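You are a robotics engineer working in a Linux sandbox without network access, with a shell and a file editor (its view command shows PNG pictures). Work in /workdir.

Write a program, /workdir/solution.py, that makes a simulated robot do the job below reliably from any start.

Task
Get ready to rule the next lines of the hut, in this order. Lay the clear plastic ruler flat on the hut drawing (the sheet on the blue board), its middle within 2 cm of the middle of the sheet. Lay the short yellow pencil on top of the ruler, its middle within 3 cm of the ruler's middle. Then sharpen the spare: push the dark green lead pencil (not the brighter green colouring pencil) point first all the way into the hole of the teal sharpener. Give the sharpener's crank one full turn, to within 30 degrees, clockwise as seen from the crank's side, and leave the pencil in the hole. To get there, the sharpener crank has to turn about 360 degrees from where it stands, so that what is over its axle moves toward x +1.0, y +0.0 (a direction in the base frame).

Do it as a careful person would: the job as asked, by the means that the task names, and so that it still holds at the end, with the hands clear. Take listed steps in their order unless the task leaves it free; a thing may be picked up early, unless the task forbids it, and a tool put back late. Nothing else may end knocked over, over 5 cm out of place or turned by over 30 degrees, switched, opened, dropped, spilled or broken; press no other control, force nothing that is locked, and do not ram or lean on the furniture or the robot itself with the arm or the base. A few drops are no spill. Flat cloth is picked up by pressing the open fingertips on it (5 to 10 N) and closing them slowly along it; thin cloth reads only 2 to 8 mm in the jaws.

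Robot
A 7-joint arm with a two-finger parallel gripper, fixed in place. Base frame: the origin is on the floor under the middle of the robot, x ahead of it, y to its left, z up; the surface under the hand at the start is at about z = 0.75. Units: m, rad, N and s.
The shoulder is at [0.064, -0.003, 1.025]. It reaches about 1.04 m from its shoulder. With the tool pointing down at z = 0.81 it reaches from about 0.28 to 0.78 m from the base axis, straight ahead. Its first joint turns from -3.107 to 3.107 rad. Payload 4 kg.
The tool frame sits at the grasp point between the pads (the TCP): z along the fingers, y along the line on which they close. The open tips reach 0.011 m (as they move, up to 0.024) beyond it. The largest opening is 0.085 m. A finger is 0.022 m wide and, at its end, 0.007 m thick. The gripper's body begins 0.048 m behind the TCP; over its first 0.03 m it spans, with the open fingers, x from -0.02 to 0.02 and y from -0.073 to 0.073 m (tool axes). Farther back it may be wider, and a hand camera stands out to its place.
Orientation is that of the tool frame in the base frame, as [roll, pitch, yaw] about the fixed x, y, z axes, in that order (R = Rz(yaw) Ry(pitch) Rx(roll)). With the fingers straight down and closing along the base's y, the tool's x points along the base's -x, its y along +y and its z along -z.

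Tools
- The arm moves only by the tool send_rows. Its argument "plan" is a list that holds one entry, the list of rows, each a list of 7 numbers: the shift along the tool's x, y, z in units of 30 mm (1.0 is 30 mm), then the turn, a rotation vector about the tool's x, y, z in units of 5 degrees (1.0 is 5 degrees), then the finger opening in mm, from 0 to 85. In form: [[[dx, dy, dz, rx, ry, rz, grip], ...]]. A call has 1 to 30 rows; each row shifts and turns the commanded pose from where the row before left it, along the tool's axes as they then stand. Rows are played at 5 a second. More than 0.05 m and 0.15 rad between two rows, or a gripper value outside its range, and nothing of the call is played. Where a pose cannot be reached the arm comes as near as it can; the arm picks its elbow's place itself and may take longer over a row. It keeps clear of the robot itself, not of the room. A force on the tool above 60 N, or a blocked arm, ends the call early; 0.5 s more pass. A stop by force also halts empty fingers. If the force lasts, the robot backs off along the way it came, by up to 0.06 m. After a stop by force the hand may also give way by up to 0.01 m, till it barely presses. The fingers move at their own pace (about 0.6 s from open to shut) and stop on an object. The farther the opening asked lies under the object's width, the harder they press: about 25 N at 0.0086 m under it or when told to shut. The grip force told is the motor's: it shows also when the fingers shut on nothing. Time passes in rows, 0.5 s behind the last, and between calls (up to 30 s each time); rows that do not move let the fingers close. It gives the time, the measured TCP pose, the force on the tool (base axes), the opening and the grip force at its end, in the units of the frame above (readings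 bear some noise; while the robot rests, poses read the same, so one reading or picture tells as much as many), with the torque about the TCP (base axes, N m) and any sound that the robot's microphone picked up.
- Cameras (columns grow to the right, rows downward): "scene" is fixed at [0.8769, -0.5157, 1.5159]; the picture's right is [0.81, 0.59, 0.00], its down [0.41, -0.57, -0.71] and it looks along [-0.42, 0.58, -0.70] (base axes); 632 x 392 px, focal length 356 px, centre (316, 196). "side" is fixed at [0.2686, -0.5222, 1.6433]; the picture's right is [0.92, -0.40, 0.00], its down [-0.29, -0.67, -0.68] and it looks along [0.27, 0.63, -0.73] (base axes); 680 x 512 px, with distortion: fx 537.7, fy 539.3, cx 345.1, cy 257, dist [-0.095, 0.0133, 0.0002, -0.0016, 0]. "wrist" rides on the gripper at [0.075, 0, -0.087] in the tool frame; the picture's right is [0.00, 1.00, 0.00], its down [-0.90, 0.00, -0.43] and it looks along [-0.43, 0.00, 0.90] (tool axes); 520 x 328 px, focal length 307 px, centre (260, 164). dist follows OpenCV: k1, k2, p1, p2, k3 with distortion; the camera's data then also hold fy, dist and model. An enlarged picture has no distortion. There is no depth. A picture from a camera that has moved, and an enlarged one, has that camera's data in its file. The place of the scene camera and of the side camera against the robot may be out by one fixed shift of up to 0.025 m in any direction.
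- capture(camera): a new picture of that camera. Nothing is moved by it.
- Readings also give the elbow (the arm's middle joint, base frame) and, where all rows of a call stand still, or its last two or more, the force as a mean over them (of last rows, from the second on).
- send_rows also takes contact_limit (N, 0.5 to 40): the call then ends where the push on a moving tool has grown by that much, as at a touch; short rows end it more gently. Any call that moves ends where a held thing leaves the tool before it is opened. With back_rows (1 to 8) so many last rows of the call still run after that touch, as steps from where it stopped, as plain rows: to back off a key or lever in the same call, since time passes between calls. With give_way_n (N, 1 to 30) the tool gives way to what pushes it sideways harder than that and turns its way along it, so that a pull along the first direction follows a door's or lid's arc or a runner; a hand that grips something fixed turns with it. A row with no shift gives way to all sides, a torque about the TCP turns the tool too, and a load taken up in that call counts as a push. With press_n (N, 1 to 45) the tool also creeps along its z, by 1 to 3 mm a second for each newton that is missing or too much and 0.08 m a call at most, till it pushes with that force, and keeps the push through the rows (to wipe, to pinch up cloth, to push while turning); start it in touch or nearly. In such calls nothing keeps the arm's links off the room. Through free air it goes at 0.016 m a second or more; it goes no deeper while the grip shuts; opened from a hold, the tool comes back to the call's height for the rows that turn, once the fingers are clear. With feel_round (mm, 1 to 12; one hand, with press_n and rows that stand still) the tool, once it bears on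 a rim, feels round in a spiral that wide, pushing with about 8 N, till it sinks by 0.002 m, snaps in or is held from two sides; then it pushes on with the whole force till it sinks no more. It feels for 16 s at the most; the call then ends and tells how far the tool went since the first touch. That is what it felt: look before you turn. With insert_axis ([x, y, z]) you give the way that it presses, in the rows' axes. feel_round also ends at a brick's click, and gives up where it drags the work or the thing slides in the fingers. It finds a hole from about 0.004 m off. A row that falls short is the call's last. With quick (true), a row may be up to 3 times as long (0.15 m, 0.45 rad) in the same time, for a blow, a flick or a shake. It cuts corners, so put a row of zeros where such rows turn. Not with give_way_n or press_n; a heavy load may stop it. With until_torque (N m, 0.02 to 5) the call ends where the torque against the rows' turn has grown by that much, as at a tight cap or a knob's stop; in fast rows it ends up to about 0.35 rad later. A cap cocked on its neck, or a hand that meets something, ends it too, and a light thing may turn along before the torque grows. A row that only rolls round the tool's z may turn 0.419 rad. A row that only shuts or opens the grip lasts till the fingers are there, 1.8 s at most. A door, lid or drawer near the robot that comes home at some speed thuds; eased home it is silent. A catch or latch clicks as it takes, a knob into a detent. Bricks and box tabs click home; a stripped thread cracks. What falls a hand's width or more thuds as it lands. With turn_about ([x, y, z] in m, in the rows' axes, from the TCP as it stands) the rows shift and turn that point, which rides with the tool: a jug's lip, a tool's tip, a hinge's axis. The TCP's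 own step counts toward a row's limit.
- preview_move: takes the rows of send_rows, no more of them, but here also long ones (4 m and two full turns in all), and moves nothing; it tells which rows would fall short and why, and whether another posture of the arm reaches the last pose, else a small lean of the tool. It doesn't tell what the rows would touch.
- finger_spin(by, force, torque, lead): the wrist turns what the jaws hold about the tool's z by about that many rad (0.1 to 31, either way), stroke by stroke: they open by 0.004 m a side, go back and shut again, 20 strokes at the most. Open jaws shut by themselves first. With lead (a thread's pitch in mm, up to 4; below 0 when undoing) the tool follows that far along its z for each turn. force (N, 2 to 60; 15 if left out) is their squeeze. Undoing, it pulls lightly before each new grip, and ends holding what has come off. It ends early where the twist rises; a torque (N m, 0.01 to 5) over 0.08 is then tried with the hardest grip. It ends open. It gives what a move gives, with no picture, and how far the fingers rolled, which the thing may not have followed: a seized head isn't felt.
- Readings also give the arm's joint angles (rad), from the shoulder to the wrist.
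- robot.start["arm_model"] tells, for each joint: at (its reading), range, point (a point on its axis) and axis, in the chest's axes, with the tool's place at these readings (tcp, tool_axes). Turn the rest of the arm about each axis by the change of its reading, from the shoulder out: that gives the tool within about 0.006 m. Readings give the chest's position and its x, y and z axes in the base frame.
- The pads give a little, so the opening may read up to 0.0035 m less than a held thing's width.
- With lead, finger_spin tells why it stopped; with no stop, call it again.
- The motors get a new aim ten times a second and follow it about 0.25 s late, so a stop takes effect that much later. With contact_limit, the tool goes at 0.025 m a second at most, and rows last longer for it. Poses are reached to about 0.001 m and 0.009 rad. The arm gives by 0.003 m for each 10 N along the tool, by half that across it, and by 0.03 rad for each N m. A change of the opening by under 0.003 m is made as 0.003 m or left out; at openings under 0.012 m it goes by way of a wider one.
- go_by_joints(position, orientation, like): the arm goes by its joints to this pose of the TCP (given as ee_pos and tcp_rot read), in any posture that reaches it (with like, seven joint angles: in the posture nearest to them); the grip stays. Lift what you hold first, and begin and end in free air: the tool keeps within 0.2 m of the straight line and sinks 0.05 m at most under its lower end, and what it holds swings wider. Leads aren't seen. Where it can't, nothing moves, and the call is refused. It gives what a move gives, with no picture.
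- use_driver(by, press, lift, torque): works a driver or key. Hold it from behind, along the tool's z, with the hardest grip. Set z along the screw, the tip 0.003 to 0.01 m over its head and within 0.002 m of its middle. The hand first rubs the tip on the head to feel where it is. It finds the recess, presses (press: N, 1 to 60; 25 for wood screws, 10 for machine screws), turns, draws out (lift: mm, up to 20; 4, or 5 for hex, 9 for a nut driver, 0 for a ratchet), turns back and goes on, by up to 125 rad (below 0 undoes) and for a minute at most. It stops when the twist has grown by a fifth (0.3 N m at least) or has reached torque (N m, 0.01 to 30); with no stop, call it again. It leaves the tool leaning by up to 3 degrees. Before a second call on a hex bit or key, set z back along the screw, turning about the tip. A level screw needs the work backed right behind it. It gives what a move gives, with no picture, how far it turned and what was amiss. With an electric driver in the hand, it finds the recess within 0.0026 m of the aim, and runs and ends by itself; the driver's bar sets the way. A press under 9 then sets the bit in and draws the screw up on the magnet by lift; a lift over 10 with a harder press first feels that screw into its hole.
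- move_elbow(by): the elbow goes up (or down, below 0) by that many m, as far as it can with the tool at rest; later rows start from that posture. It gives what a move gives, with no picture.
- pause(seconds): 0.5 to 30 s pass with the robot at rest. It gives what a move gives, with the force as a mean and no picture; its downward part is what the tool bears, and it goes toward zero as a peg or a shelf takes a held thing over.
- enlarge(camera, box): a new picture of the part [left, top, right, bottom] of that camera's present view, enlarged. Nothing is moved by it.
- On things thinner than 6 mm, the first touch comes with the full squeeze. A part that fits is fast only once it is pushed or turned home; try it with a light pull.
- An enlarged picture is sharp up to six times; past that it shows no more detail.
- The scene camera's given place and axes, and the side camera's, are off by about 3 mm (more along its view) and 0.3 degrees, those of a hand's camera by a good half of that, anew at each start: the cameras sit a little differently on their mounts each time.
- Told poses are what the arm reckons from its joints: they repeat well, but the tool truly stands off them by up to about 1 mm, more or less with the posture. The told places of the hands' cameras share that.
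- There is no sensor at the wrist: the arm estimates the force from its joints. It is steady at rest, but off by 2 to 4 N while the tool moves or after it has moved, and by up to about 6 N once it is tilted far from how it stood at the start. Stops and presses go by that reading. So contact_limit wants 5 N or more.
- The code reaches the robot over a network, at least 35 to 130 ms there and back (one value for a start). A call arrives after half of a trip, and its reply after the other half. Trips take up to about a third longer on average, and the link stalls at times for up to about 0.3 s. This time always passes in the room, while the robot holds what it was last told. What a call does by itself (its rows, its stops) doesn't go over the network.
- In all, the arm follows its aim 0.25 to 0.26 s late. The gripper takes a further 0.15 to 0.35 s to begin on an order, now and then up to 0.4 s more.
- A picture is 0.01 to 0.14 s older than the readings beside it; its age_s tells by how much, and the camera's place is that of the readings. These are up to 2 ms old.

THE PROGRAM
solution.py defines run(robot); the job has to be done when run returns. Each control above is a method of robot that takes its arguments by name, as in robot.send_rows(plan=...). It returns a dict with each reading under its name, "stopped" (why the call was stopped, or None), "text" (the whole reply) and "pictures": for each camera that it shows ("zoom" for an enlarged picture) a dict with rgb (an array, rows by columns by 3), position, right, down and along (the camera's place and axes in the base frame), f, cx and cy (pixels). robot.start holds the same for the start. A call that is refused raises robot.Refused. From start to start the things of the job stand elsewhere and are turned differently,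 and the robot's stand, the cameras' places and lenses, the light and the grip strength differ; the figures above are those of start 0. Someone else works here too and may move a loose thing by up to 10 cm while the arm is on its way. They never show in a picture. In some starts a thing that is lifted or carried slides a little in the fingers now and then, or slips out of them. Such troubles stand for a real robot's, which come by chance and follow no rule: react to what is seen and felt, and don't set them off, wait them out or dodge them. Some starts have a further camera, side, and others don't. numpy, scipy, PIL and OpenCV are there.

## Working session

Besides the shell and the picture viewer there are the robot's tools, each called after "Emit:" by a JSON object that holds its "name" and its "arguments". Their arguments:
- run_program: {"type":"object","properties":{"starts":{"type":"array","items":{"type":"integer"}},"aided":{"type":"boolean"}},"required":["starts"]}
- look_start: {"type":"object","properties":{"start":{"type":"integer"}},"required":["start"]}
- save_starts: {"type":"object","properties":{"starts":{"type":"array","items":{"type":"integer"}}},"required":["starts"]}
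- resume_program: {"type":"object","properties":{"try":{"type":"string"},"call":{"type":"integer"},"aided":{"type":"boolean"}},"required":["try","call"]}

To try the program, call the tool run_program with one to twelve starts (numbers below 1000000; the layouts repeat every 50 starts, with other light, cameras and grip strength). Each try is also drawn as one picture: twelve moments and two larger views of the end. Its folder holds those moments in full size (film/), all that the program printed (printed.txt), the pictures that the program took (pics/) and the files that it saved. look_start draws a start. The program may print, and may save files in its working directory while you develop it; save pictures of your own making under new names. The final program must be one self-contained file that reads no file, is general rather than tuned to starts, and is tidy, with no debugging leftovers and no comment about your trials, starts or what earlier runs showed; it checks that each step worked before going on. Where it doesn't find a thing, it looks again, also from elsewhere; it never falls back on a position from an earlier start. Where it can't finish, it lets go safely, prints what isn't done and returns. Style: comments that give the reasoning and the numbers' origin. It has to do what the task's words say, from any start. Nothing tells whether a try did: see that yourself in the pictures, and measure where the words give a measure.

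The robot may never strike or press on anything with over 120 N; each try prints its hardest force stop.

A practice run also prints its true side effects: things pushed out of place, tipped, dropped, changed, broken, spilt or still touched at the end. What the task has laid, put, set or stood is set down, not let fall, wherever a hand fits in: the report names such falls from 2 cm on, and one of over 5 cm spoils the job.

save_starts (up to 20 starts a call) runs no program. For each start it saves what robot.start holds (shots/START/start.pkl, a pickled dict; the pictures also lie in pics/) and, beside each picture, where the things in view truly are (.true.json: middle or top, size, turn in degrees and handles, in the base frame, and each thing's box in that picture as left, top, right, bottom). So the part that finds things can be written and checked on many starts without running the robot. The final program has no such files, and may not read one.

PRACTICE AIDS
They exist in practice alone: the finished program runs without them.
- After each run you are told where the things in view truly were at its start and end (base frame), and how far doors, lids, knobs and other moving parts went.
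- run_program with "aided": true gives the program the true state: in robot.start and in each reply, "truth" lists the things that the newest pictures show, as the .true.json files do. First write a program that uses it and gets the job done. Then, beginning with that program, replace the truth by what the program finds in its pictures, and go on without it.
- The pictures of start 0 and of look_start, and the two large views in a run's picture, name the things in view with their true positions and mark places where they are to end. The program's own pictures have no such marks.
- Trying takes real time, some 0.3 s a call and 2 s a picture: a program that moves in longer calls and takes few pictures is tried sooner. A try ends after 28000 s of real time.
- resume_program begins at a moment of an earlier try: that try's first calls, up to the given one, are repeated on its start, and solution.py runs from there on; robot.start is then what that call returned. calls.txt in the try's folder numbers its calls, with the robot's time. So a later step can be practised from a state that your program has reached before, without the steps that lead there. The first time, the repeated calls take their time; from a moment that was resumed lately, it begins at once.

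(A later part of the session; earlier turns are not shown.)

```bash
cd /workdir; ls; ls runs | tail -30; ls runs/044_start903945 runs/044_start903945/pics | head -80; cat runs/044_start903945/printed.txt; cat runs/044_start903945/calls.txt
```

```text
__pycache__
br.py
clean.sh
dev
final_candidate.py
grid.py
last.sh
lay.py
lg.sh
mk.sh
mont.py
pics
pin.py
runs
seg.sh
shots
solution.py
src
src_bak_022
src_bak_038
start0
summ.py
tri.py
042_start344
042_start345
042_start346
042_start347
042_start348
042_start349
043_start124920
043_start18881
043_start231104
043_start251427
043_start292856
043_start375805
043_start458253
043_start517459
043_start583352
043_start692637
043_start833211
043_start889766
044_start148192
044_start153415
044_start293418
044_start36836
044_start409140
044_start42993
044_start49973
044_start530113
044_start656985
044_start766832
044_start803262
044_start903945
runs/044_start903945:
calls.txt
film
film.png
pics
printed.txt
solution.py

runs/044_start903945/pics:
000_scene.json
000_scene.png
000_side.json
000_side.png
000_wrist.json
000_wrist.png
004_zoom.json
004_zoom.png
006_zoom.json
006_zoom.png
009_zoom.json
009_zoom.png
011_zoom.json
011_zoom.png
013_zoom.json
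013_zoom.png
016_zoom.json
016_zoom.png
018_zoom.json
018_zoom.png
021_zoom.json
021_zoom.png
023_zoom.json
023_zoom.png
025_zoom.json
025_zoom.png
028_zoom.json
028_zoom.png
031_zoom.json
031_zoom.png
033_zoom.json
033_zoom.png
036_zoom.json
036_zoom.png
039_zoom.json
039_zoom.png
042_zoom.json
042_zoom.png
046_zoom.json
046_zoom.png
053_zoom.json
053_zoom.png
057_zoom.json
057_zoom.png
075_zoom.json
075_zoom.png
077_zoom.json
077_zoom.png
080_zoom.json
080_zoom.png
083_zoom.json
083_zoom.png
098_zoom.json
098_zoom.png
102_zoom.json
102_zoom.png
122_zoom.json
122_zoom.png
124_zoom.json
124_zoom.png
127_zoom.json
127_zoom.png
134_zoom.json
134_zoom.png
139_zoom.json
139_zoom.png
146_zoom.json
146_zoom.png
154_zoom.json
154_zoom.png
157_zoom.json
Stopped: the ruler is not to be seen. Not done: check the ruler; check the yellow pencil; check the green pencil
1 8.4 s go_by_joints
2 9.9 s send_rows
3 10.0 s enlarge
4 12.0 s send_rows
5 12.1 s enlarge
6 14.3 s send_rows
7 14.4 s enlarge
8 17.1 s send_rows
9 17.2 s enlarge
10 19.3 s send_rows
11 19.4 s enlarge
12 20.8 s send_rows
13 20.8 s enlarge
14 23.6 s send_rows
15 23.7 s enlarge
16 25.6 s send_rows
17 25.7 s enlarge
18 27.9 s send_rows
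19 27.9 s enlarge
20 29.9 s send_rows
21 30.0 s enlarge
22 32.7 s send_rows
23 32.8 s enlarge
24 39.5 s send_rows
25 39.5 s enlarge
26 44.1 s send_rows
27 44.2 s enlarge
28 49.1 s send_rows
29 49.2 s enlarge
30 54.8 s send_rows
31 54.9 s enlarge
32 60.4 s send_rows
33 60.4 s enlarge
34 65.4 s send_rows
35 66.5 s send_rows
36 66.6 s enlarge
37 69.1 s send_rows
38 70.0 s send_rows
39 72.0 s send_rows
40 73.4 s send_rows
41 75.3 s send_rows
42 75.4 s enlarge
43 78.4 s send_rows
44 79.4 s send_rows
45 79.5 s enlarge
46 82.3 s send_rows
47 84.1 s send_rows
48 85.9 s send_rows
49 90.6 s send_rows
50 92.3 s send_rows
51 93.3 s send_rows
52 95.4 s send_rows
53 96.8 s send_rows
54 97.5 s send_rows
55 98.7 s send_rows
56 100.8 s send_rows
57 102.4 s send_rows
58 104.2 s send_rows
59 104.2 s enlarge
60 107.3 s send_rows
61 107.4 s enlarge
62 110.5 s send_rows
63 110.6 s enlarge
64 113.1 s send_rows
65 114.1 s send_rows
66 114.2 s enlarge
67 115.5 s send_rows
68 116.7 s send_rows
69 119.0 s send_rows
70 120.2 s send_rows
71 121.8 s send_rows
72 124.6 s send_rows
73 126.1 s send_rows
74 127.4 s send_rows
75 128.4 s send_rows
76 130.0 s send_rows
77 131.3 s send_rows
78 131.4 s enlarge
79 132.9 s send_rows
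80 133.9 s send_rows
81 134.7 s send_rows
82 134.7 s enlarge
83 136.1 s send_rows
84 137.1 s send_rows
85 137.8 s send_rows
86 140.2 s send_rows
87 141.4 s send_rows
88 142.6 s send_rows
89 143.7 s send_rows
90 146.7 s send_rows
91 147.7 s send_rows
92 148.5 s send_rows
93 150.8 s send_rows
94 151.6 s send_rows
95 152.7 s send_rows
96 154.1 s send_rows
97 155.7 s send_rows
98 157.7 s send_rows
99 157.8 s enlarge
100 161.6 s send_rows
101 161.7 s enlarge
102 165.7 s send_rows
103 165.8 s enlarge
104 170.5 s send_rows
105 172.2 s send_rows
106 173.0 s send_rows
107 173.8 s send_rows
108 174.5 s send_rows
109 174.6 s enlarge
110 175.8 s send_rows
111 176.8 s send_rows
112 179.1 s send_rows
113 180.5 s send_rows
114 180.6 s enlarge
115 182.2 s send_rows
116 186.3 s send_rows
117 187.5 s send_rows
118 188.5 s send_rows
119 189.2 s send_rows
120 189.3 s enlarge
121 195.9 s send_rows
122 197.8 s send_rows
123 199.0 s send_rows
124 200.3 s send_rows
125 201.7 s send_rows
126 204.7 s send_rows
127 204.8 s enlarge
128 208.2 s send_rows
129 208.3 s enlarge
130 210.5 s send_rows
131 213.4 s send_rows
132 214.2 s send_rows
133 217.2 s send_rows
134 218.9 s send_rows
135 221.1 s send_rows
136 223.3 s send_rows
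137 225.4 s send_rows
138 227.6 s send_rows
139 229.8 s send_rows
140 232.0 s send_rows
141 232.7 s send_rows
142 234.3 s send_rows
143 236.4 s send_rows
144 238.3 s send_rows
145 238.4 s enlarge
146 244.4 s send_rows
147 244.5 s enlarge
148 246.2 s send_rows
149 246.3 s enlarge
150 248.7 s send_rows
151 248.8 s enlarge
152 250.3 s send_rows
153 250.4 s enlarge
154 252.3 s send_rows
155 252.3 s enlarge
156 257.5 s send_rows
157 257.6 s enlarge
158 259.6 s send_rows
159 259.7 s enlarge
160 262.4 s send_rows
161 262.5 s enlarge
162 264.5 s send_rows
163 264.6 s enlarge
164 267.1 s send_rows
165 267.1 s enlarge
166 268.5 s send_rows
167 268.6 s enlarge
168 271.3 s send_rows
169 271.4 s enlarge
170 273.4 s send_rows
171 273.4 s enlarge
172 275.6 s send_rows
173 275.7 s enlarge
174 278.4 s send_rows
175 278.5 s enlarge
176 280.4 s send_rows
177 280.5 s enlarge
178 286.3 s send_rows
179 286.4 s enlarge
180 288.8 s send_rows
181 288.9 s enlarge
182 293.5 s send_rows
183 293.5 s enlarge
184 295.8 s send_rows
185 295.9 s enlarge
186 298.4 s send_rows
187 298.5 s enlarge
188 303.8 s send_rows
189 303.9 s enlarge
190 305.6 s send_rows
191 305.7 s enlarge
192 307.7 s send_rows
193 307.8 s enlarge
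194 311.4 s send_rows
195 311.5 s enlarge
196 314.9 s send_rows
197 315.0 s enlarge
198 317.4 s send_rows
199 317.5 s enlarge
200 320.0 s send_rows
201 320.1 s enlarge
202 321.5 s send_rows
203 321.6 s enlarge
204 323.5 s send_rows
205 323.5 s enlarge
206 326.8 s send_rows
207 326.9 s enlarge
208 328.7 s send_rows
209 328.8 s enlarge
210 330.4 s send_rows
211 330.5 s enlarge
212 335.3 s send_rows
213 335.4 s enlarge
214 337.4 s send_rows
215 337.4 s enlarge
216 339.4 s send_rows
217 339.5 s enlarge
218 341.5 s send_rows
219 341.6 s enlarge
220 343.5 s send_rows
221 343.6 s enlarge
222 345.0 s send_rows
223 345.1 s enlarge
224 347.8 s send_rows
225 347.9 s enlarge
226 350.0 s send_rows
227 350.1 s enlarge
228 352.0 s send_rows
229 352.1 s enlarge
230 354.2 s send_rows
231 354.3 s enlarge
232 357.0 s send_rows
233 357.1 s enlarge
234 363.7 s send_rows
235 363.8 s enlarge
236 366.3 s send_rows
237 366.4 s enlarge
238 370.1 s send_rows
239 370.2 s enlarge
240 371.8 s send_rows
241 371.9 s enlarge
242 375.0 s send_rows
243 375.1 s enlarge
244 378.1 s send_rows
245 378.1 s enlarge
246 380.4 s send_rows
247 380.5 s enlarge
248 381.9 s send_rows
249 382.0 s enlarge
250 384.6 s send_rows
251 384.7 s enlarge
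252 387.3 s send_rows
253 387.4 s enlarge
254 389.2 s send_rows
255 389.3 s enlarge
256 394.5 s send_rows
257 394.6 s enlarge
258 396.6 s send_rows
259 396.6 s enlarge
260 399.4 s send_rows
261 399.5 s enlarge
262 402.2 s send_rows
263 402.3 s enlarge
264 404.3 s send_rows
265 404.4 s enlarge
266 405.9 s send_rows
267 406.0 s enlarge
268 408.1 s send_rows
269 408.2 s enlarge
270 410.1 s send_rows
271 410.2 s enlarge
272 412.2 s send_rows
273 412.3 s enlarge
274 414.5 s send_rows
275 414.6 s enlarge
276 417.3 s send_rows
277 417.4 s enlarge
278 421.6 s send_rows
279 421.7 s enlarge
280 423.8 s send_rows
281 423.8 s enlarge
282 425.6 s send_rows
283 425.6 s enlarge
284 430.6 s send_rows
285 430.6 s enlarge
286 432.3 s send_rows
287 432.3 s enlarge
288 434.1 s send_rows
289 434.1 s enlarge
290 436.1 s send_rows
291 436.2 s enlarge
292 438.1 s send_rows
293 438.1 s enlarge
294 440.2 s send_rows
295 440.2 s enlarge
296 445.4 s send_rows
297 445.5 s enlarge
298 448.0 s send_rows
299 448.0 s enlarge
300 450.1 s send_rows
301 450.1 s enlarge
```

```bash
cd /workdir; cat src/f_job.py
```

```text
# ---------------------------------------------------------------------------- the ruler's way

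RULER_GRIP_BACK = 0.064  # from its middle: the whole pad just fits on the end
RULER_OPENING = 0.044
CELL, DEEP, WIDE = 0.004, 110, 400  # a grid of 0.44 by 1.6 m along the desk's edge


def edge_depths(skew):
    """How far inside the desk's edge the ruler's middle may lie for a grip on its overhang:
    the open fingers must pass the edge with 7 mm to spare, and the ruler must not tip."""
    most = ((RULER_GRIP_BACK - PAD_HALF) * np.cos(skew)
            - (RULER_OPENING / 2 + 0.007) * abs(np.sin(skew)) - 0.007)
    return max(most - 0.028, 0.012), most


def short_way(sheet):
    """The heading of the sheet's short sides, away from the arm."""
    outward = bearing(sheet.middle - SHOULDER)
    return outward + wrap(sheet.heading + np.pi / 2 - outward, np.pi)


def lay_heading(sheet):
    """Straight across the sheet, or as near to that as lets the hand reach its middle."""
    for heading in np.linspace(short_way(sheet), bearing(sheet.middle - SHOULDER), 5):
        if in_reach(tips_at(sheet.middle + 0.025 * UP, heading, radians(25), 0.008)):
            break
    return heading


def ruler_poses(ruler, sheet, back=RULER_GRIP_BACK, deepest=0.0, slope=0.0):
    """Poses to take the ruler so far behind its middle and to lay it on the sheet, or None.
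    Their tilts differ by the slope at which it lies, so that it arrives level."""
    spot, heading = ruler.middle - back * along(ruler.heading), lay_heading(sheet)
    if norm(spot[:2]) < 0.3:  # the robot's stand reaches nearly to the desk's edge
        return None
    for tilt in tilts(4, -16, 32):
        # All of the pads' width goes below the ruler; with less, it droops about its grip.
        z = max(DESK_Z - 0.004 - 0.016 * abs(np.sin(tilt)), deepest)
        take = tips_at(at_height(spot, z), ruler.heading, tilt + slope, 2 * RULER_HALF[1])
        lay = tips_at(sheet.middle - back * along(heading), heading, tilt, 2 * RULER_HALF[1])
        if in_reach(take, raised(take, 0.06), lay, raised(lay, 0.03)):
            return take, lay
    return None


def poses_off_board(ruler, sheet):
    """The same for a ruler that fell onto the board or leans on something. The fingers go down
    to the desk beside the paper, as near to the ruler's middle as they can: on the paper they
    would only ruck it up. None if less than 6 mm of the ruler's end can be had that way."""
    fingers = np.array(list(product((-PAD_HALF, PAD_HALF), np.linspace(-0.029, 0.029, 5), [0])))
    backs = [back for back in np.arange(0.016, RULER_HALF[0] + 0.006, 0.002)
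             if not covers(sheet, SHEET_HALF + 0.002, ruler.middle
                           + (fingers - [back, 0, 0]) @ axes(ruler.heading)).any()]
    if not backs:
        return None
    # The board's edge is 5 mm inside the paper's. With its middle off it, the ruler leans.
    spine = strip(ruler.middle, ruler.heading, 0, RULER_HALF[0])
    borne = spine[covers(sheet, SHEET_HALF - 0.005, spine)]
    lever = apart(borne[0], ruler.middle) if len(borne) else 0
    slope = (SHEET_Z - DESK_Z) / (RULER_HALF[0] + lever) if lever else 0
    back = np.clip(RULER_GRIP_BACK, backs[0], backs[0] + 0.006)
    return ruler_poses(ruler, sheet, back, DESK_Z + 0.0005, slope)


def room_to_turn(ruler, edge, clutter):
    """Where the ruler's middle should go, within 4 cm, for it to sweep the least clutter as
    it turns square to the edge; and how much clutter that still is."""
    def swept(place):
        return sum(covers(Sighting(ruler.middle + share * (place - ruler.middle),
                                   ruler.heading + share * (edge.heading - ruler.heading), 0),
                          RULER_HALF + 0.004, clutter).sum() for share in np.linspace(0, 1, 8))

    aside = (ruler.middle + 0.04 * along(angle) for angle in radians(range(0, 360, 45)))
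    place = min([ruler.middle] + [at for at in aside if offset_from(edge, at)[0] > 0.05], key=swept)
    return place, swept(place)


def next_leg(ruler, edge, sheet, clutter):
    """Where to slide the ruler next on its way to a place at the edge where it can be taken.
    On a grid of places for its middle, the cost to go is spread out from those places."""
    skew = wrap(ruler.heading - edge.heading)
    corner = np.array([np.mean(edge_depths(skew)), -CELL * WIDE / 2])
    cells = np.moveaxis(np.mgrid[:DEEP, :WIDE], 0, -1)

    def place(cell):
        return at_height(edge.middle + (corner + CELL * cell) @ axes(edge.heading)[:2],
                         ruler.middle[2])

    # Distances from the clutter grown by the ruler's outline; 24 cells hold its overhang.
    hits = np.round((offset_from(edge, clutter) - corner) / CELL).astype(int) + [24, 0]
    taken, outline = np.zeros((DEEP + 24, WIDE), np.uint8), np.zeros((49, 49), np.uint8)
    taken[tuple(hits[np.all((hits >= 0) & (hits < taken.shape), axis=1)].T)] = 1
    corners = np.array(list(product((-1, 1), (-1, 1)))) * RULER_HALF @ axes(skew)[:2, :2]
    cv2.fillConvexPoly(outline, cv2.convexHull(
        np.round(corners[:, ::-1] / CELL + 24).astype(np.int32)), 1)
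    room = CELL * cv2.distanceTransform(1 - cv2.dilate(taken, outline), cv2.DIST_L2, 5)[24:]
    # A stretch counts up to 20 times more within 24 mm of something, 300 times more in touch.
    toll = 1 + 20 * np.clip(1 - room / 0.024, 0, 1)**2 + 300 * (room == 0)

    takeable = np.array([ruler_poses(ruler._replace(middle=place(cell)), sheet) is not None
                         for cell in cells[0]], np.uint8)
    # The ruler won't follow exactly, so the place must do 16 mm to either side as well.
    takeable = cv2.erode(takeable[None], np.ones((1, 9), np.uint8))[0] > 0
    if not takeable.any():
        raise Trouble("no place on the desk's edge is in reach")
    # Places past the robot, seen from the sheet, make for a long carry: they count 20 cm more.
    past = (corner[1] + CELL * np.arange(WIDE)) * offset_from(edge, sheet.middle)[1] < 0
    to_go = np.full(toll.shape, 1e6)
    to_go[0, takeable] = (0.02 * toll[0] + 0.2 * past)[takeable]
    for _ in range(WIDE):
        padded = np.pad(to_go, 1, constant_values=1e6)
        for i, j in product(range(3), range(3)):
            stride = CELL * np.hypot(i - 1, j - 1)
            to_go = np.minimum(to_go, padded[i:i + DEEP, j:j + WIDE] + stride * toll)

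    # The ruler creeps under the fingers, so legs are 12 cm at most; a short one must be the last.
    # Each must bring it nearer, or it could be drawn to and fro in front of a narrow pass.
    start = np.clip((offset_from(edge, ruler.middle) - corner) / CELL, 0, cells[-1, -1])
    lengths = norm(cells - start, axis=-1) * CELL
    nearer = to_go <= to_go[tuple(np.round(start).astype(int))]
    last = (cells[..., 0] == 0) & takeable
    ends = cells[nearer & (lengths < 0.12) & ((lengths > 0.025) | last)]
    lines = np.round(start + np.linspace(0, 1, 30)[:, None, None] * (ends - start)).astype(int)
    cost = toll[lines[..., 0], lines[..., 1]].mean(axis=0) * lengths[tuple(ends.T)]
    return place(ends[np.argmin(0.9 * cost + to_go[tuple(ends.T)])])  # 0.9: rather a long leg


# ---------------------------------------------------------------------------- the job

def survey_pose(radius, heading, tilt):
    """The camera 40 cm over the desk, which is still under the lamp's shade."""
    return camera_at(at_height(SHOULDER + radius * along(heading), DESK_Z + 0.4), heading, tilt)


class Job:
    """Each step's method looks first and returns True when the look shows the step done;
    otherwise it does the next thing needed and is called again."""

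    def __init__(self, robot):
        self.arm = Arm(robot)
        self.overview = []
        self.surveys = 0
        self.last = {}
        self.edge = self.sheet = self.sharpener = self.ruler = self.unconfirmed = None
        self.clutter = self.picture = None
        self.propped = False
        self.crank_start = None
        self.cranked = 0.0

    # ------------------------------------------------------------------------ looking

    def under_lamp(self, pose):
        """The lamp's shade hangs 45 cm over the sheet, where the wrist is when the hand is up."""
        wrist = SHOULDER + shoulder_to_wrist(pose)
        if self.sheet is None:
            return apart(wrist, SHOULDER) > 0.48
        return apart(wrist, self.sheet.middle) < 0.2

    def fly(self, goal):
        pose = self.arm.pose
        if self.sheet and self.under_lamp(pose) and pose.at[2] < DESK_Z + 0.12:
            back = along(bearing(SHOULDER - pose.at))
            self.arm.move(pose._replace(at=pose.at + 0.12 * back + 0.02 * UP), 0.03)
        self.arm.fly(goal)

    def look(self, point, distance, wish=15, heading=None, box=ABOVE_FINGERS):
        """Picture a point from this far, with the hand's tilt as near to the wish as can be."""
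        heading = bearing(point - SHOULDER) if heading is None else heading

        def poses():
            for nearer, tilt in product((0, 0.04, 0.08), tilts(wish)):
                slant = tilt + ABOVE_FINGERS_SLANT
                ray = np.sin(slant) * along(heading) - np.cos(slant) * UP
                pose = camera_at(point - (distance - nearer) * ray, heading, tilt)
                if in_reach(pose) and not self.under_lamp(pose):
                    yield pose

        self.arm.grip = OPEN if self.arm.at[2] > DESK_Z + 0.04 else self.arm.grip
        self.fly(first(poses(), "the view"))
        if self.arm.opening < OPEN - 0.003:
            self.arm.stay(OPEN)
        return self.arm.picture(box)

    def survey(self):
        """Two overlapping rings of pictures, 0.15 to 0.9 m from the shoulder. Each new survey
        is turned against the last, so that glare and the pictures' borders fall elsewhere."""
        shift = (0, 14, -8)[self.surveys % 3]
        self.surveys += 1
        self.arm.grip = OPEN
        way = 1 if bearing(self.arm.at - SHOULDER) < radians(15) else -1
        near = [(0.52, 10, angle, WHOLE_FRAME) for angle in range(-42, 79, 30)[::way]]
        far = [(0.56, 37, angle, ABOVE_FINGERS) for angle in range(-52, 79, 26)[::-way]]
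        self.overview = []
        for radius, tilt, angle, box in near + far:
            self.fly(survey_pose(radius, radians(angle + shift), radians(tilt)))
            self.overview.append(self.arm.picture(box))
        self.edge = desk_edge(self.overview) or self.edge
        self.clutter = np.vstack([outlines(picture) for picture in self.overview])

    def on_desk(self, sightings):
        return by_doubt(thing for thing in sightings
                        if offset_from(self.edge, thing.middle)[0] > -0.04
                        and apart(thing.middle, SHOULDER) < 1.0)

    def ground(self, point):
        """The point dropped onto the sheet or the desk, whichever lies under it."""
        on_sheet = self.sheet and covers(self.sheet, SHEET_HALF, point)
        return at_height(point, SHEET_Z if on_sheet else DESK_Z)

    def leads(self, name, hints):
        """Places to look for a thing: where it last was, round there, then all over the desk."""
        def likeliest(pictures):
            points = []
            for hint in self.on_desk(hints(pictures)):
                if all(apart(hint.middle, point) > 0.04 for point in points):
                    points.append(hint.middle)
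            return points[:4]

        if name in self.last:
            yield self.last[name]
            yield from likeliest([self.look(self.ground(self.last[name]), 0.42, box=WHOLE_FRAME)])
        else:
            yield from likeliest(self.overview)
        self.survey()
        yield from likeliest(self.overview)

    def find(self, name, detect, hints=None, distance=0.3, **view):
        """Follow the leads till a close look shows the whole thing, and return that sighting."""
        def in_each(pictures):
            return [thing for picture in pictures for thing in detect(picture, DESK_Z * UP)]

        for point in self.leads(name, hints or in_each):
            for _ in range(3):
                point = self.ground(point)
                try:
                    self.picture = self.look(point, distance, **view)
                except Trouble:
                    break
                seen = self.on_desk(detect(self.picture, point))
                if not seen:
                    break
                thing = seen[0]
                level = self.ground(thing.middle)[2] == point[2] or name == "sheet"
                # Farther from the picture's middle, one end may be cut off by the frame.
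                if level and thing.doubt <= 1 and apart(thing.middle, point) < 0.025:
                    self.last[name] = thing.middle
                    return thing
                if level and apart(thing.middle, point) < 0.015:
                    break
                point = thing.middle
        raise Trouble(f"the {name} is not to be seen")

    def find_sheet(self):
        return self.find("sheet", lambda picture, _: drawing_sheets(picture),
                         distance=0.52, wish=50)

    def find_ruler(self):
        def detect(picture, point):
            fit = fit_ruler(picture, point + RULER_THICK / 2 * UP, 0.09)
            # Where it was laid, the pencil on it may hide half of one side.
            laid = self.ruler and apart(fit.middle, self.ruler.middle) < 0.008
            return [fit._replace(doubt=0.7 * fit.doubt) if laid else fit]

        def hints(pictures):
            # On paper its ends don't show as light bars, so the sheet is always worth a look.
            return ruler_hints(pictures) + [self.sheet._replace(doubt=2.5)]

        ruler = self.find("ruler", detect, hints)
        clutter = np.vstack([self.clutter, outlines(self.picture)])
        # Its own glinting edges are no clutter; slanting views put them up to 1 cm aside.
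        self.clutter = clutter[~covers(ruler, RULER_HALF + 0.012, clutter)]
        return ruler._replace(
            heading=self.edge.heading + wrap(ruler.heading - self.edge.heading, np.pi))

    def find_pencil(self, name, pencils):
        return self.find(name, lambda picture, point: pencils(picture, point[2] + PENCIL_RADIUS))

    def confirm(self, thing, seen):
        """With the hand just over a thing: if a last look misses it, someone may have moved it
        meanwhile. If the look from above then finds it unmoved, glare hid it, and we go on."""
        again = self.unconfirmed and apart(self.unconfirmed.middle, thing.middle) < 0.004
        self.unconfirmed = None if seen or again else thing
        if self.unconfirmed:
            raise Trouble("it is no longer where it was")

    def get_bearings(self):
        self.arm.straighten(survey_pose(0.52, bearing(self.arm.at - SHOULDER), radians(10)))
        self.survey()
        if self.edge is None:
            raise Trouble("the desk's edge is not to be seen")
        self.sheet = self.find_sheet()
        return True

    def measure_sharpener(self):
        """From above, which gives its axis, and along that axis from both ends."""
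< truncated lines 296-342 >
...ler, next_leg(ruler, self.edge, self.sheet, clutter))
        return False

    def obstacles(self):
        """The outlines on the desk. Those at its edge can't be told from the edge itself, so the
        pencils, which may lie there, are put in as well."""
        points = [self.clutter[offset_from(self.edge, self.clutter)[:, 0] > 0.01]]
        for pencils, length in ((yellow_pencils, 0.09), (green_pencils, GREEN_LENGTH)):
            seen = [pencil for picture in self.overview
                    for pencil in pencils(picture, DESK_Z + PENCIL_RADIUS)]
            points += [strip(pencil.middle, pencil.heading, -length / 2, length / 2, aside)
                       for pencil in self.on_desk(seen)[:1] for aside in (-0.004, 0.004)]
        return np.vstack(points)

    def slide_ruler(self, ruler, target, turn=0.0):
        """Press on it with the fingertips and draw it along. It runs straightest when pressed
        near its middle, but the fingers must stay well over the desk, or it would tip. It
        turns only when pressed at an end, and then by 60 % of what the hand turns."""
        arm, opening = self.arm, 0.008
        # The ruler lags behind the fingers by 7 % of the way and 3 mm.
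        shift = (target - ruler.middle) * (1.07 + 0.003 / max(apart(target, ruler.middle), 0.01))
        depth = min(offset_from(self.edge, point)[0] for point in (ruler.middle, target))
        ahead = RULER_GRIP_BACK if turn else np.clip(0.07 - depth, 0.015, 0.045)
        turned = ruler.heading + np.clip(turn / 0.6, -0.8, 0.8)
        top = ruler.middle + RULER_THICK / 2 * UP
        options = ((tips_at(top + ahead * along(ruler.heading), ruler.heading, tilt, opening),
                    tips_at(top + shift + ahead * along(turned), turned, tilt, opening))
                   for tilt in tilts(0, -24, 30))
        press, end = first(((press, end) for press, end in options
                            if in_reach(press, raised(press, 0.05), end)), "the ruler")
        arm.grip = opening
        self.fly(raised(press, 0.05))
        arm.move(raised(press, 0.012), within=0.002)
        if not turn:
            self.confirm(ruler, far_end_shows(arm.picture(), ruler))
        if arm.feel(press, 0.004) > 0.003:
            self.propped = True
            raise Trouble("the ruler does not lie flat")
        arm.stay(opening, 2, press_n=7)
        arm.play(arm.path(raised(end, (arm.at - press.at)[2]), 0.01), press_n=7)
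        arm.rise(0.03, 0.01)
        self.last["ruler"] = target

    def carry_ruler(self, ruler, take, lay, slack):
        """Slack: how much too early the fingers may meet something on their way down."""
        arm = self.arm
        arm.grip = RULER_OPENING
        self.fly(raised(take, 0.06))
        arm.move(raised(take, 0.02), within=0.001)
        self.confirm(ruler, sides_show(arm.picture(WHOLE_FRAME), ruler))
        if arm.feel(take, 0) > slack:
            raise Trouble("the fingers do not get down beside the ruler")
        arm.grasp(2 * RULER_HALF[1])
        # 4 cm up clears the board and what lies about, even if the far end should sag.
        arm.rise(0.04, 0.007)
        over = lay._replace(at=at_height(lay.at, arm.at[2]))
        # It comes in over the sheet's long edge: should it fall, its end then still sticks out
        # beside the paper, on all but the last 4 cm, and can be taken again.
        inward = along(short_way(self.sheet))
        if (over.at - arm.at) @ inward > 0.1:
            arm.move(over._replace(at=over.at - 0.1 * inward), 0.025, within=0.01, swing=True)
        arm.move(over, 0.025)
        arm.set_down(lay)
        self.last["ruler"] = self.sheet.middle

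    # ------------------------------------------------------------------------ pencils

    def front_end(self, paint, least, z):
        """In level tool axes, where the paint of the pencil between the fingers ends ahead."""
        hand = Sighting(self.arm.at, self.arm.pose.heading, 0)
        ends = [offset_from(hand, middle) + [length / 2, 0] for middle, heading, length, _
                in painted_sticks(self.arm.picture(WHOLE_FRAME), z, paint, least)
                if abs(wrap(heading - hand.heading, np.pi)) < radians(6)]
        return max((end for end in ends if abs(end[1]) < 0.005), key=lambda end: end[0],
                   default=np.full(2, np.nan))

    def take_pencil(self, pencil, take, paint, least, painted_ahead):
        """The fingertips close right on the ground, which takes them down to the pencil's
        underside; any higher, and it may squirt out below the pads."""
        arm = self.arm
        arm.grip = 0.04
        self.fly(raised(take, 0.06))
        arm.move(raised(take, 0.02), within=0.001)
        end = pencil.middle + painted_ahead * along(take.heading)
        expected = (end - arm.at) @ along(take.heading)
        seen, _ = self.front_end(paint, least, pencil.middle[2])
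        self.confirm(pencil, abs(seen - expected) < 0.012)
        arm.stay(0.017)  # narrow enough to fit between the pencil and the board
        arm.move(raised(take, 0.01), 0.005, within=0.001)
        if arm.feel(take, 0.004) > 0.0035:
            raise Trouble("a finger came down on something")
        arm.grasp(0.0075)

    def lay_yellow(self):
        arm, ruler = self.arm, self.ruler
        pencil = self.find_pencil("yellow pencil", yellow_pencils)
        # Both its ends over the ruler, and its middle 1 cm nearer than the 3 cm asked.
        if (covers(ruler, [0.02, RULER_HALF[1] - 0.004], pencil.middle)
                and abs(wrap(pencil.heading - ruler.heading, np.pi)) < radians(15)):
            return True
        top = at_height(ruler.middle, SHEET_Z + RULER_THICK)
        options = ((tips_at(self.ground(pencil.middle), pencil.heading + a, tilt, 0.008),
                    tips_at(top, ruler.heading + b, tilt, 0.008))
                   for tilt in tilts(0, -20, 44) for a, b in product((0, np.pi), (0, np.pi)))
        take, lay = first(((take, lay) for take, lay in options
                           if in_reach(take, raised(take, 0.06), lay, raised(lay, 0.025))),
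                          "the yellow pencil")
        self.take_pencil(pencil, take, yellow_paint, 0.13, YELLOW_PAINT / 2)
        high = lay.at[2] + 0.02
        arm.rise(high - arm.at[2], 0.007)
        arm.move(lay._replace(at=at_height(lay.at, high)), 0.025, swing=True)
        arm.set_down(lay)
        self.last["yellow pencil"] = ruler.middle
        return False

    def in_line(self, outside, heading, tilt):
        """The pose that holds the green pencil by its middle on the hole's axis, with its point
        so far outside the disc. The fingertips are level with the pencil's underside."""
        out = along(self.sharpener.heading)
        middle = self.sharpener.middle + (outside + GREEN_LENGTH / 2) * out
        return tips_at(middle - PENCIL_RADIUS * UP, heading, tilt, 0.008)

    def green_outside(self):
        """How far the point of the pencil in the hole is outside the disc; None if it is empty."""
        out = along(self.sharpener.heading)
        picture = self.look(self.sharpener.middle + 0.06 * out, 0.26)
        # The rim of the teal body would pass for more green paint.
        grown = (SHARPENER_BODY + [0.008, 0, 0]) * [1, 1.2, 1]
        picture.fill(picture.clear, self.sharpener.middle + grown @ axes(self.sharpener.heading), 0)
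        for middle, heading, length, _ in painted_sticks(picture, HOLE_Z, green_paint, 0.2):
            ahead, aside = offset_from(self.sharpener, middle)
            askew = abs(wrap(heading - self.sharpener.heading, np.pi))
            if abs(aside) < 0.008 and askew < radians(8) and 0.08 < ahead + length / 2 < 0.15:
                return ahead + length / 2 - GREEN_LENGTH
        return None

    def insert_green(self):
        outside = self.green_outside()
        if outside is None:
            self.bring_green()
        elif outside < 0.005 - HOLE_DEPTH:
            return True
        else:
            hold = self.in_line(outside, self.sharpener.heading + np.pi, 0)
            self.arm.grip = 0.025
            self.fly(raised(hold, 0.08))
            self.arm.move(hold, 0.01, within=0.001)
            self.arm.grasp(0.0075)
            self.arm.feel(self.in_line(-HOLE_DEPTH, hold.heading, 0), 0.008, force=8)
        self.arm.release()
        self.arm.rise(0.06)
        return False

    def bring_green(self):
        """Take the green pencil and push it home; it is still in the fingers afterwards."""
        if self.sharpener.doubt > 1:
            self.measure_sharpener()
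        arm, inward = self.arm, self.sharpener.heading + np.pi
        pencil = self.find_pencil("green pencil", green_pencils)
        # The hand may face either end, whichever way its roll allows.
        options = ((tips_at(self.ground(pencil.middle), pencil.heading + back, tilt, 0.008), back)
                   for tilt in tilts(0, -20, 40) for back in (0, np.pi))
        take, back = first(((take, back) for take, back in options if in_reach(
            take, raised(take, 0.06), self.in_line(0.03, inward + back, take.tilt),
            raised(self.in_line(-HOLE_DEPTH, inward + back, take.tilt), 0.08))), "the green pencil")
        self.take_pencil(pencil, take, green_paint, 0.2,
                         GREEN_LENGTH / 2 if back else GREEN_PAINT - GREEN_LENGTH / 2)
        below = arm.at[2] - pencil.middle[2]
        taken = self.front_end(green_paint, 0.2, arm.at[2] - below)
        arm.rise(0.03, 0.007)
        ready, at_mouth, home = (self.in_line(outside, inward + back, take.tilt)
                                 for outside in (0.03, 0.012, -HOLE_DEPTH))
        low = ready._replace(at=at_height(ready.at, arm.at[2]))
        arm.move(low, 0.025, swing=True)
        arm.move(ready)
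        arm.move(at_mouth, 0.01, within=0.0005)
        # A pencil that has slid or swung in the fingers no longer points where we reckon.
        shifted = self.front_end(green_paint, 0.2, arm.at[2] - below) - taken
        if np.all(np.abs(shifted) < [0.008, 0.002]):
            if arm.feel(home, 0.008, force=8) < HOLE_DEPTH / 2:
                return
            self.sharpener = self.sharpener._replace(doubt=2)
        for pose in (ready, low):
            arm.move(pose, 0.01)
        arm.move(raised(take, 0.03), 0.025, swing=True)
        arm.set_down(take)
        raise Trouble("the pencil does not go into the hole")

    # ------------------------------------------------------------------------ crank

    def turn_crank(self):
        """The upright fingers hold the handle and go round with it."""
        arm, sharpener = self.arm, self.sharpener
        middle = sharpener.middle - SHARPENER_MIDDLE_BACK * along(sharpener.heading)
        angle = crank_angle(self.look_at_end(middle, sharpener.heading + np.pi), sharpener)
        if self.crank_start is None:
            self.crank_start = angle
        # The picture gives the angle within a turn; the hand's way tells which turn it is.
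        self.cranked += wrap(angle - self.crank_start - self.cranked)
        rest = 2 * np.pi - self.cranked
        if abs(rest) < radians(15):
            return True

        def holding(turned):
            # 12 mm above the handle's axis, the handle lies well up between the pads.
            at = crank_point(sharpener, angle + turned, HANDLE_BACK) + 0.012 * UP
            return Pose(at, sharpener.heading + np.pi, 0)

        arm.grip = 0.03
        self.fly(holding(0)._replace(at=at_height(holding(0).at, HOLE_Z + 0.11)))
        arm.move(raised(holding(0), 0.022), 0.015, within=0.001)
        if arm.feel(holding(0), 0) > 0.003:
            raise Trouble("a finger came down on the crank")
        arm.grasp(HANDLE_WIDTH, 0.010)
        angles = np.linspace(0, rest, int(abs(rest) / radians(7.5)) + 2)[1:]
        before = self.cranked
        for index in range(0, len(angles), 8):
            part = angles[index:index + 8]
            arm.play([holding(turned) for turned in part])
            self.cranked = before + part[-1]
        arm.held_width = None
        arm.stay(0.03)
        arm.rise(HOLE_Z + 0.11 - arm.at[2])
        return False

    # ------------------------------------------------------------------------ all in order

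    def let_go(self):
        """Put down whatever is in the fingers where it is, and get clear."""
        arm = self.arm
        if arm.held_width:
            arm.held_width = None
            tips = arm.at + tip_length(arm.opening) * arm.turn[:, 2]
            down = tips_at(self.ground(tips), arm.pose.heading, arm.pose.tilt, arm.opening)
            arm.feel(down, 0.004)
        if arm.at[2] < HOLE_Z + 0.1:
            arm.release()
            arm.rise(0.03 if self.sheet and self.under_lamp(arm.pose) else 0.06)

    def persist(self, step, name, setbacks):
        """Repeat a step till a look shows it done; return None then, or else why it isn't."""
        reason = "it does not come right"
        for _ in range(3 * setbacks + 3):
            try:
                if step():
                    return None
            except (Trouble, self.arm.robot.Refused) as trouble:
                reason, setbacks = str(trouble), setbacks - 1
                if self.arm.at[2] < HOLE_Z + 0.05:
                    self.last[name] = self.arm.at
                self.let_go()
                if setbacks == 0:
                    break
        return reason


def run(robot):
    job = Job(robot)
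    # What to do, how, to which thing, and how many setbacks to take. The last three look
    # again at what was done before, so that it still holds at the end.
    steps = [
        ("find the desk and the drawing", job.get_bearings, "sheet", 3),
        ("find the sharpener", job.measure_sharpener, "sharpener", 3),
        ("lay the ruler on the drawing", job.lay_ruler, "ruler", 7),
        ("lay the yellow pencil on the ruler", job.lay_yellow, "yellow pencil", 7),
        ("push the green pencil into the sharpener", job.insert_green, "green pencil", 7),
        ("turn the crank", job.turn_crank, "crank", 4),
        ("check the ruler", job.lay_ruler, "ruler", 3),
        ("check the yellow pencil", job.lay_yellow, "yellow pencil", 3),
        ("check the green pencil", job.insert_green, "green pencil", 3),
    ]
    for index, (_, step, name, setbacks) in enumerate(steps):
        reason = job.persist(step, name, setbacks)
        if reason:
            print(f"Stopped: {reason}. Not done:", "; ".join(task for task, *_ in steps[index:]))
            return
    ruler_off = 1000 * apart(job.ruler.middle, job.sheet.middle)
    pencil_off = 1000 * apart(job.last["yellow pencil"], job.ruler.middle)
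    print(f"Done. The ruler lies {ruler_off:.0f} mm from the sheet's middle and the yellow pencil "
          f"{pencil_off:.0f} mm from the ruler's; the green pencil is all the way in and the "
          f"crank has turned {np.degrees(job.cranked):.0f} degrees.")
```

View /workdir/runs/044_start903945/film.png

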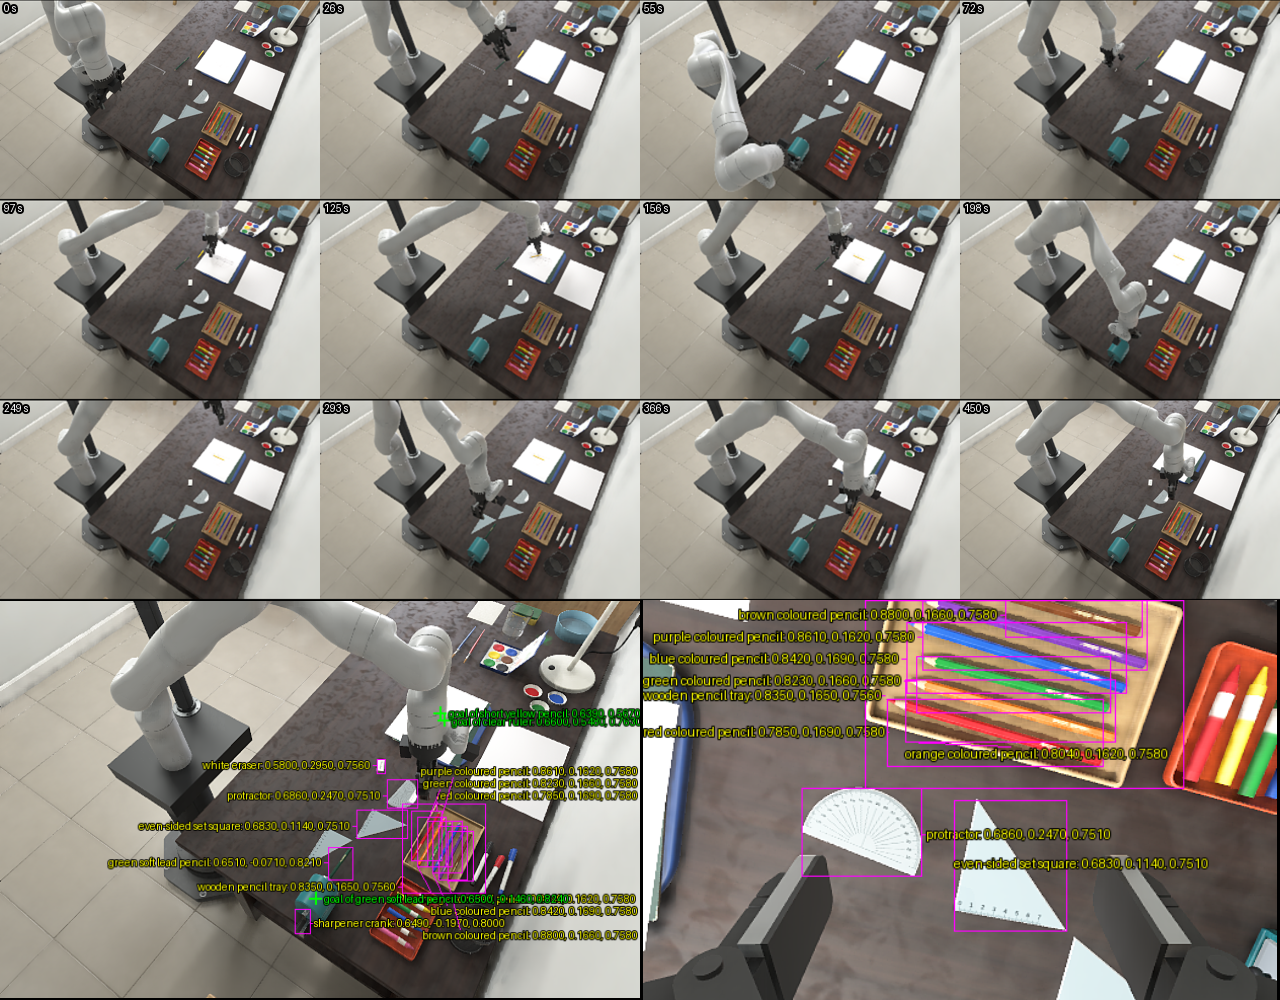

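```bash
cd /workdir; sed -n 294,345p src/f_job.py; cat src/e_arm.py
```

```text
    def measure_sharpener(self):
        """From above, which gives its axis, and along that axis from both ends."""
        middle = self.find("sharpener", lambda picture, _: teal_things(picture),
                           distance=0.34).middle
        pictures = [self.picture]
        axis = by_doubt(fit_sharpener(pictures, middle, heading)[0]
                        for heading in radians(range(0, 180, 30)))[0].heading
        pictures += [self.look_at_end(middle, heading) for heading in (axis, axis + np.pi)]
        sharpener, error = min((fit_sharpener(pictures, middle, heading)
                                for heading in (axis, axis + np.pi)), key=lambda fit: fit[0].doubt)
        if sharpener.doubt > 1:
            raise Trouble("the sharpener's hole cannot be made out")
        self.sharpener = sharpener
        self.arm.camera_error = self.arm.camera_error + error
        return True

    def look_at_end(self, middle, heading):
        """The camera stands out along the heading and looks back at 40 degrees."""
        return self.look(at_height(middle, HOLE_Z - 0.02), 0.27, -25, heading)

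    # ------------------------------------------------------------------------ ruler

    def lay_ruler(self):
        """The rounded fingertips ride over a 2 mm ruler on the bare desk. So it is slid till
        its end overhangs the desk's edge, where the whole pads can close on it."""
        ruler = self.find_ruler()
        propped, self.propped = self.propped, False
        spine = strip(ruler.middle, ruler.heading, -RULER_HALF[0], RULER_HALF[0])
        if propped or covers(self.sheet, SHEET_HALF - 0.005, spine).any():
            self.sheet = self.find_sheet()
            if apart(ruler.middle, self.sheet.middle) < 0.022:  # 2 cm, and the error of sight
                self.ruler = ruler
                return True
            poses = poses_off_board(ruler, self.sheet)
            if poses is None:
                raise Trouble("the ruler fell where it cannot be taken")
            self.carry_ruler(ruler, *poses, slack=0.012)
            return False
        skew = ruler.heading - self.edge.heading
        poses = ruler_poses(ruler, self.sheet)
        if poses and offset_from(self.edge, ruler.middle)[0] < edge_depths(skew)[1]:
            self.carry_ruler(ruler, *poses, slack=0.002)
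            return False
        clutter = self.obstacles()
        place, swept = room_to_turn(ruler, self.edge, clutter)
        if abs(skew) > radians(30 if swept else 18):
            self.slide_ruler(ruler, place, -skew)
        else:
            self.slide_ruler(ruler, next_leg(ruler, self.edge, self.sheet, clutter))
        return False

    def obstacles(self):
# ---------------------------------------------------------------------------- arm

class Arm:
    """Moves to poses in the base frame. Every call starts from the measured pose, so the small
    errors of rows, which are relative, don't add up."""

    def __init__(self, robot):
        self.robot = robot
        self.camera_error = np.zeros(3)
        self.held_width = None
        self.read(robot.start)
        self.grip = min(self.opening, OPEN)

    def read(self, reply):
        self.at = np.array(reply["ee_pos"], float)
        self.turn = Rotation.from_euler("xyz", reply["tcp_rot"]).as_matrix()
        self.opening = reply["width"]
        self.roll = reply["joint angles"][6]
        heading = bearing(self.turn[:, 1]) + np.pi / 2
        fingers = self.turn[:, 2]
        self.pose = Pose(self.at, heading, np.arctan2(fingers @ along(heading), -fingers[2]))

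    def picture(self, box=ABOVE_FINGERS):
        data = self.robot.enlarge(camera="wrist", box=list(box))["pictures"]["zoom"]
        return Picture(data, self.at, self.turn, self.opening, self.camera_error)

    def path(self, goal, step, swing=False):
        """Poses on the way to a goal. The hand never rolls through its stop. With swing, the
        wrist goes round the shoulder, which keeps it in reach where a straight line would not."""
        start = self.pose
        here, there = shoulder_to_wrist(start), shoulder_to_wrist(goal)
        sweep = wrap(bearing(there) - bearing(here))
        roll = self.roll + wrap(start.heading - bearing(here) - self.roll)
        spin = sweep + wrap(goal.heading - bearing(there)) - roll
        lean = goal.tilt - start.tilt

        def between(share):
            pose = Pose(start.at + share * (goal.at - start.at),
                        start.heading + share * spin, start.tilt + share * lean)
            if not swing:
                return pose
            wrist = shoulder_to_wrist(pose)
            span = norm(here) + share * (norm(there) - norm(here))
            radius = np.sqrt(max(span**2 - wrist[2]**2, min(norm(here[:2]), norm(there[:2]))**2))
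            return pose._replace(at=pose.at - at_height(wrist, 0)
                                 + radius * along(bearing(here) + share * sweep))

        samples = np.array([between(share).at for share in np.linspace(0, 1, 41)])
        # A row may turn 0.15 rad; 3.2 rad for each metre of step keeps slow moves slow in both.
        count = max(40 * norm(np.diff(samples, axis=0), axis=1).max() / step,
                    np.hypot(spin, lean) / np.clip(3.2 * step, 0.06, 0.128))
        return [between(share) for share in np.linspace(0, 1, int(count) + 2)[1:]]

    def play(self, poses, **options):
        """Run through the poses; tell whether the hand got to the last one unstopped."""
        for index in range(0, len(poses), 30):
            at, turn, rows = self.at, self.turn, []
            for pose in poses[index:index + 30]:
                following = attitude(pose.heading, pose.tilt)
                twist = Rotation.from_matrix(turn.T @ following).as_rotvec()
                rows.append(np.r_[turn.T @ (pose.at - at) / 0.03, twist / radians(5),
                                  1000 * self.grip].tolist())
                at, turn = pose.at, following
            reply = self.robot.send_rows(plan=[rows], **options)
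            self.read(reply)
            if self.held_width and self.opening < self.held_width - 0.003:
                self.held_width = None
                raise Trouble("it slipped out of the fingers")
            if reply["stopped"] or norm(self.at - at) > 0.008:
                return False
        return True

    def move(self, goal, step=0.02, within=0.004, swing=False):
        for _ in range(4):
            before = self.at
            self.play(self.path(goal, step, swing))
            miss = norm(self.at - goal.at)
            if miss < within or norm(self.at - before) < 0.0003:
                break
        if miss > max(within, 0.005):
            raise Trouble("the arm cannot get where it should")

    def fly(self, goal):
        """A long move of the empty hand through free air."""
        try:
            self.move(goal, 0.04, swing=True)
        except Trouble:
            self.straighten(goal)
            self.move(goal)

    def straighten(self, goal):
        """Go by the joints, which sets upright an elbow that has wandered to the side."""
        turn, shoulder, elbow, bend, roll = plain_posture(goal)
        angles = Rotation.from_matrix(attitude(goal.heading, goal.tilt)).as_euler("xyz")
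        like = np.array([turn, shoulder, 0, elbow, 0, bend, roll])
        self.read(self.robot.go_by_joints(position=goal.at.tolist(), orientation=angles.tolist(),
                                          like=like.tolist()))

    def rise(self, by, step=0.02):
        self.play(self.path(raised(self.pose, by), step))

    def feel(self, goal, beyond, force=5):
        """Creep to where a touch is expected and a little beyond; tell how far short of that
        place it came. The force is an estimate and stops the hand in free air now and then,
        so an early stop only counts when another try gets no farther."""
        way = (goal.at - self.at) / norm(goal.at - self.at)
        limit = goal._replace(at=goal.at + beyond * way)
        for _ in range(4):
            before = self.at
            self.play(self.path(limit, 0.002), contact_limit=force)
            short = (goal.at - self.at) @ way
            if short < 0.001 or norm(self.at - before) < 0.001:
                break
        return short

    def stay(self, opening, rows=1, **options):
        """Keep the hand still and set the fingers."""
        self.grip = opening
        self.read(self.robot.send_rows(plan=[[[0.0] * 6 + [1000 * opening]] * rows], **options))

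    def grasp(self, width, opening=0.0):
        """Close on a thing of this width; the pads give, so it may read 3.5 mm less."""
        self.stay(opening)
        if not max(width - 0.004, opening + 0.0012) < self.opening < width + 0.003:
            raise Trouble("the fingers did not get hold of it")
        self.held_width = self.opening

    def release(self):
        """Open by 4 mm a side, too little to reach a neighbour, and lift off gently."""
        self.held_width = None
        self.stay(min(self.opening + 0.008, OPEN))
        self.rise(0.025, 0.007)

    def set_down(self, goal):
        """Lower the held thing till it or the fingertips touch, ease off and let go."""
        self.move(raised(goal, 0.008), 0.008, within=0.001)
        self.feel(goal, 0.005)
        self.rise(0.001)
        self.release()
```

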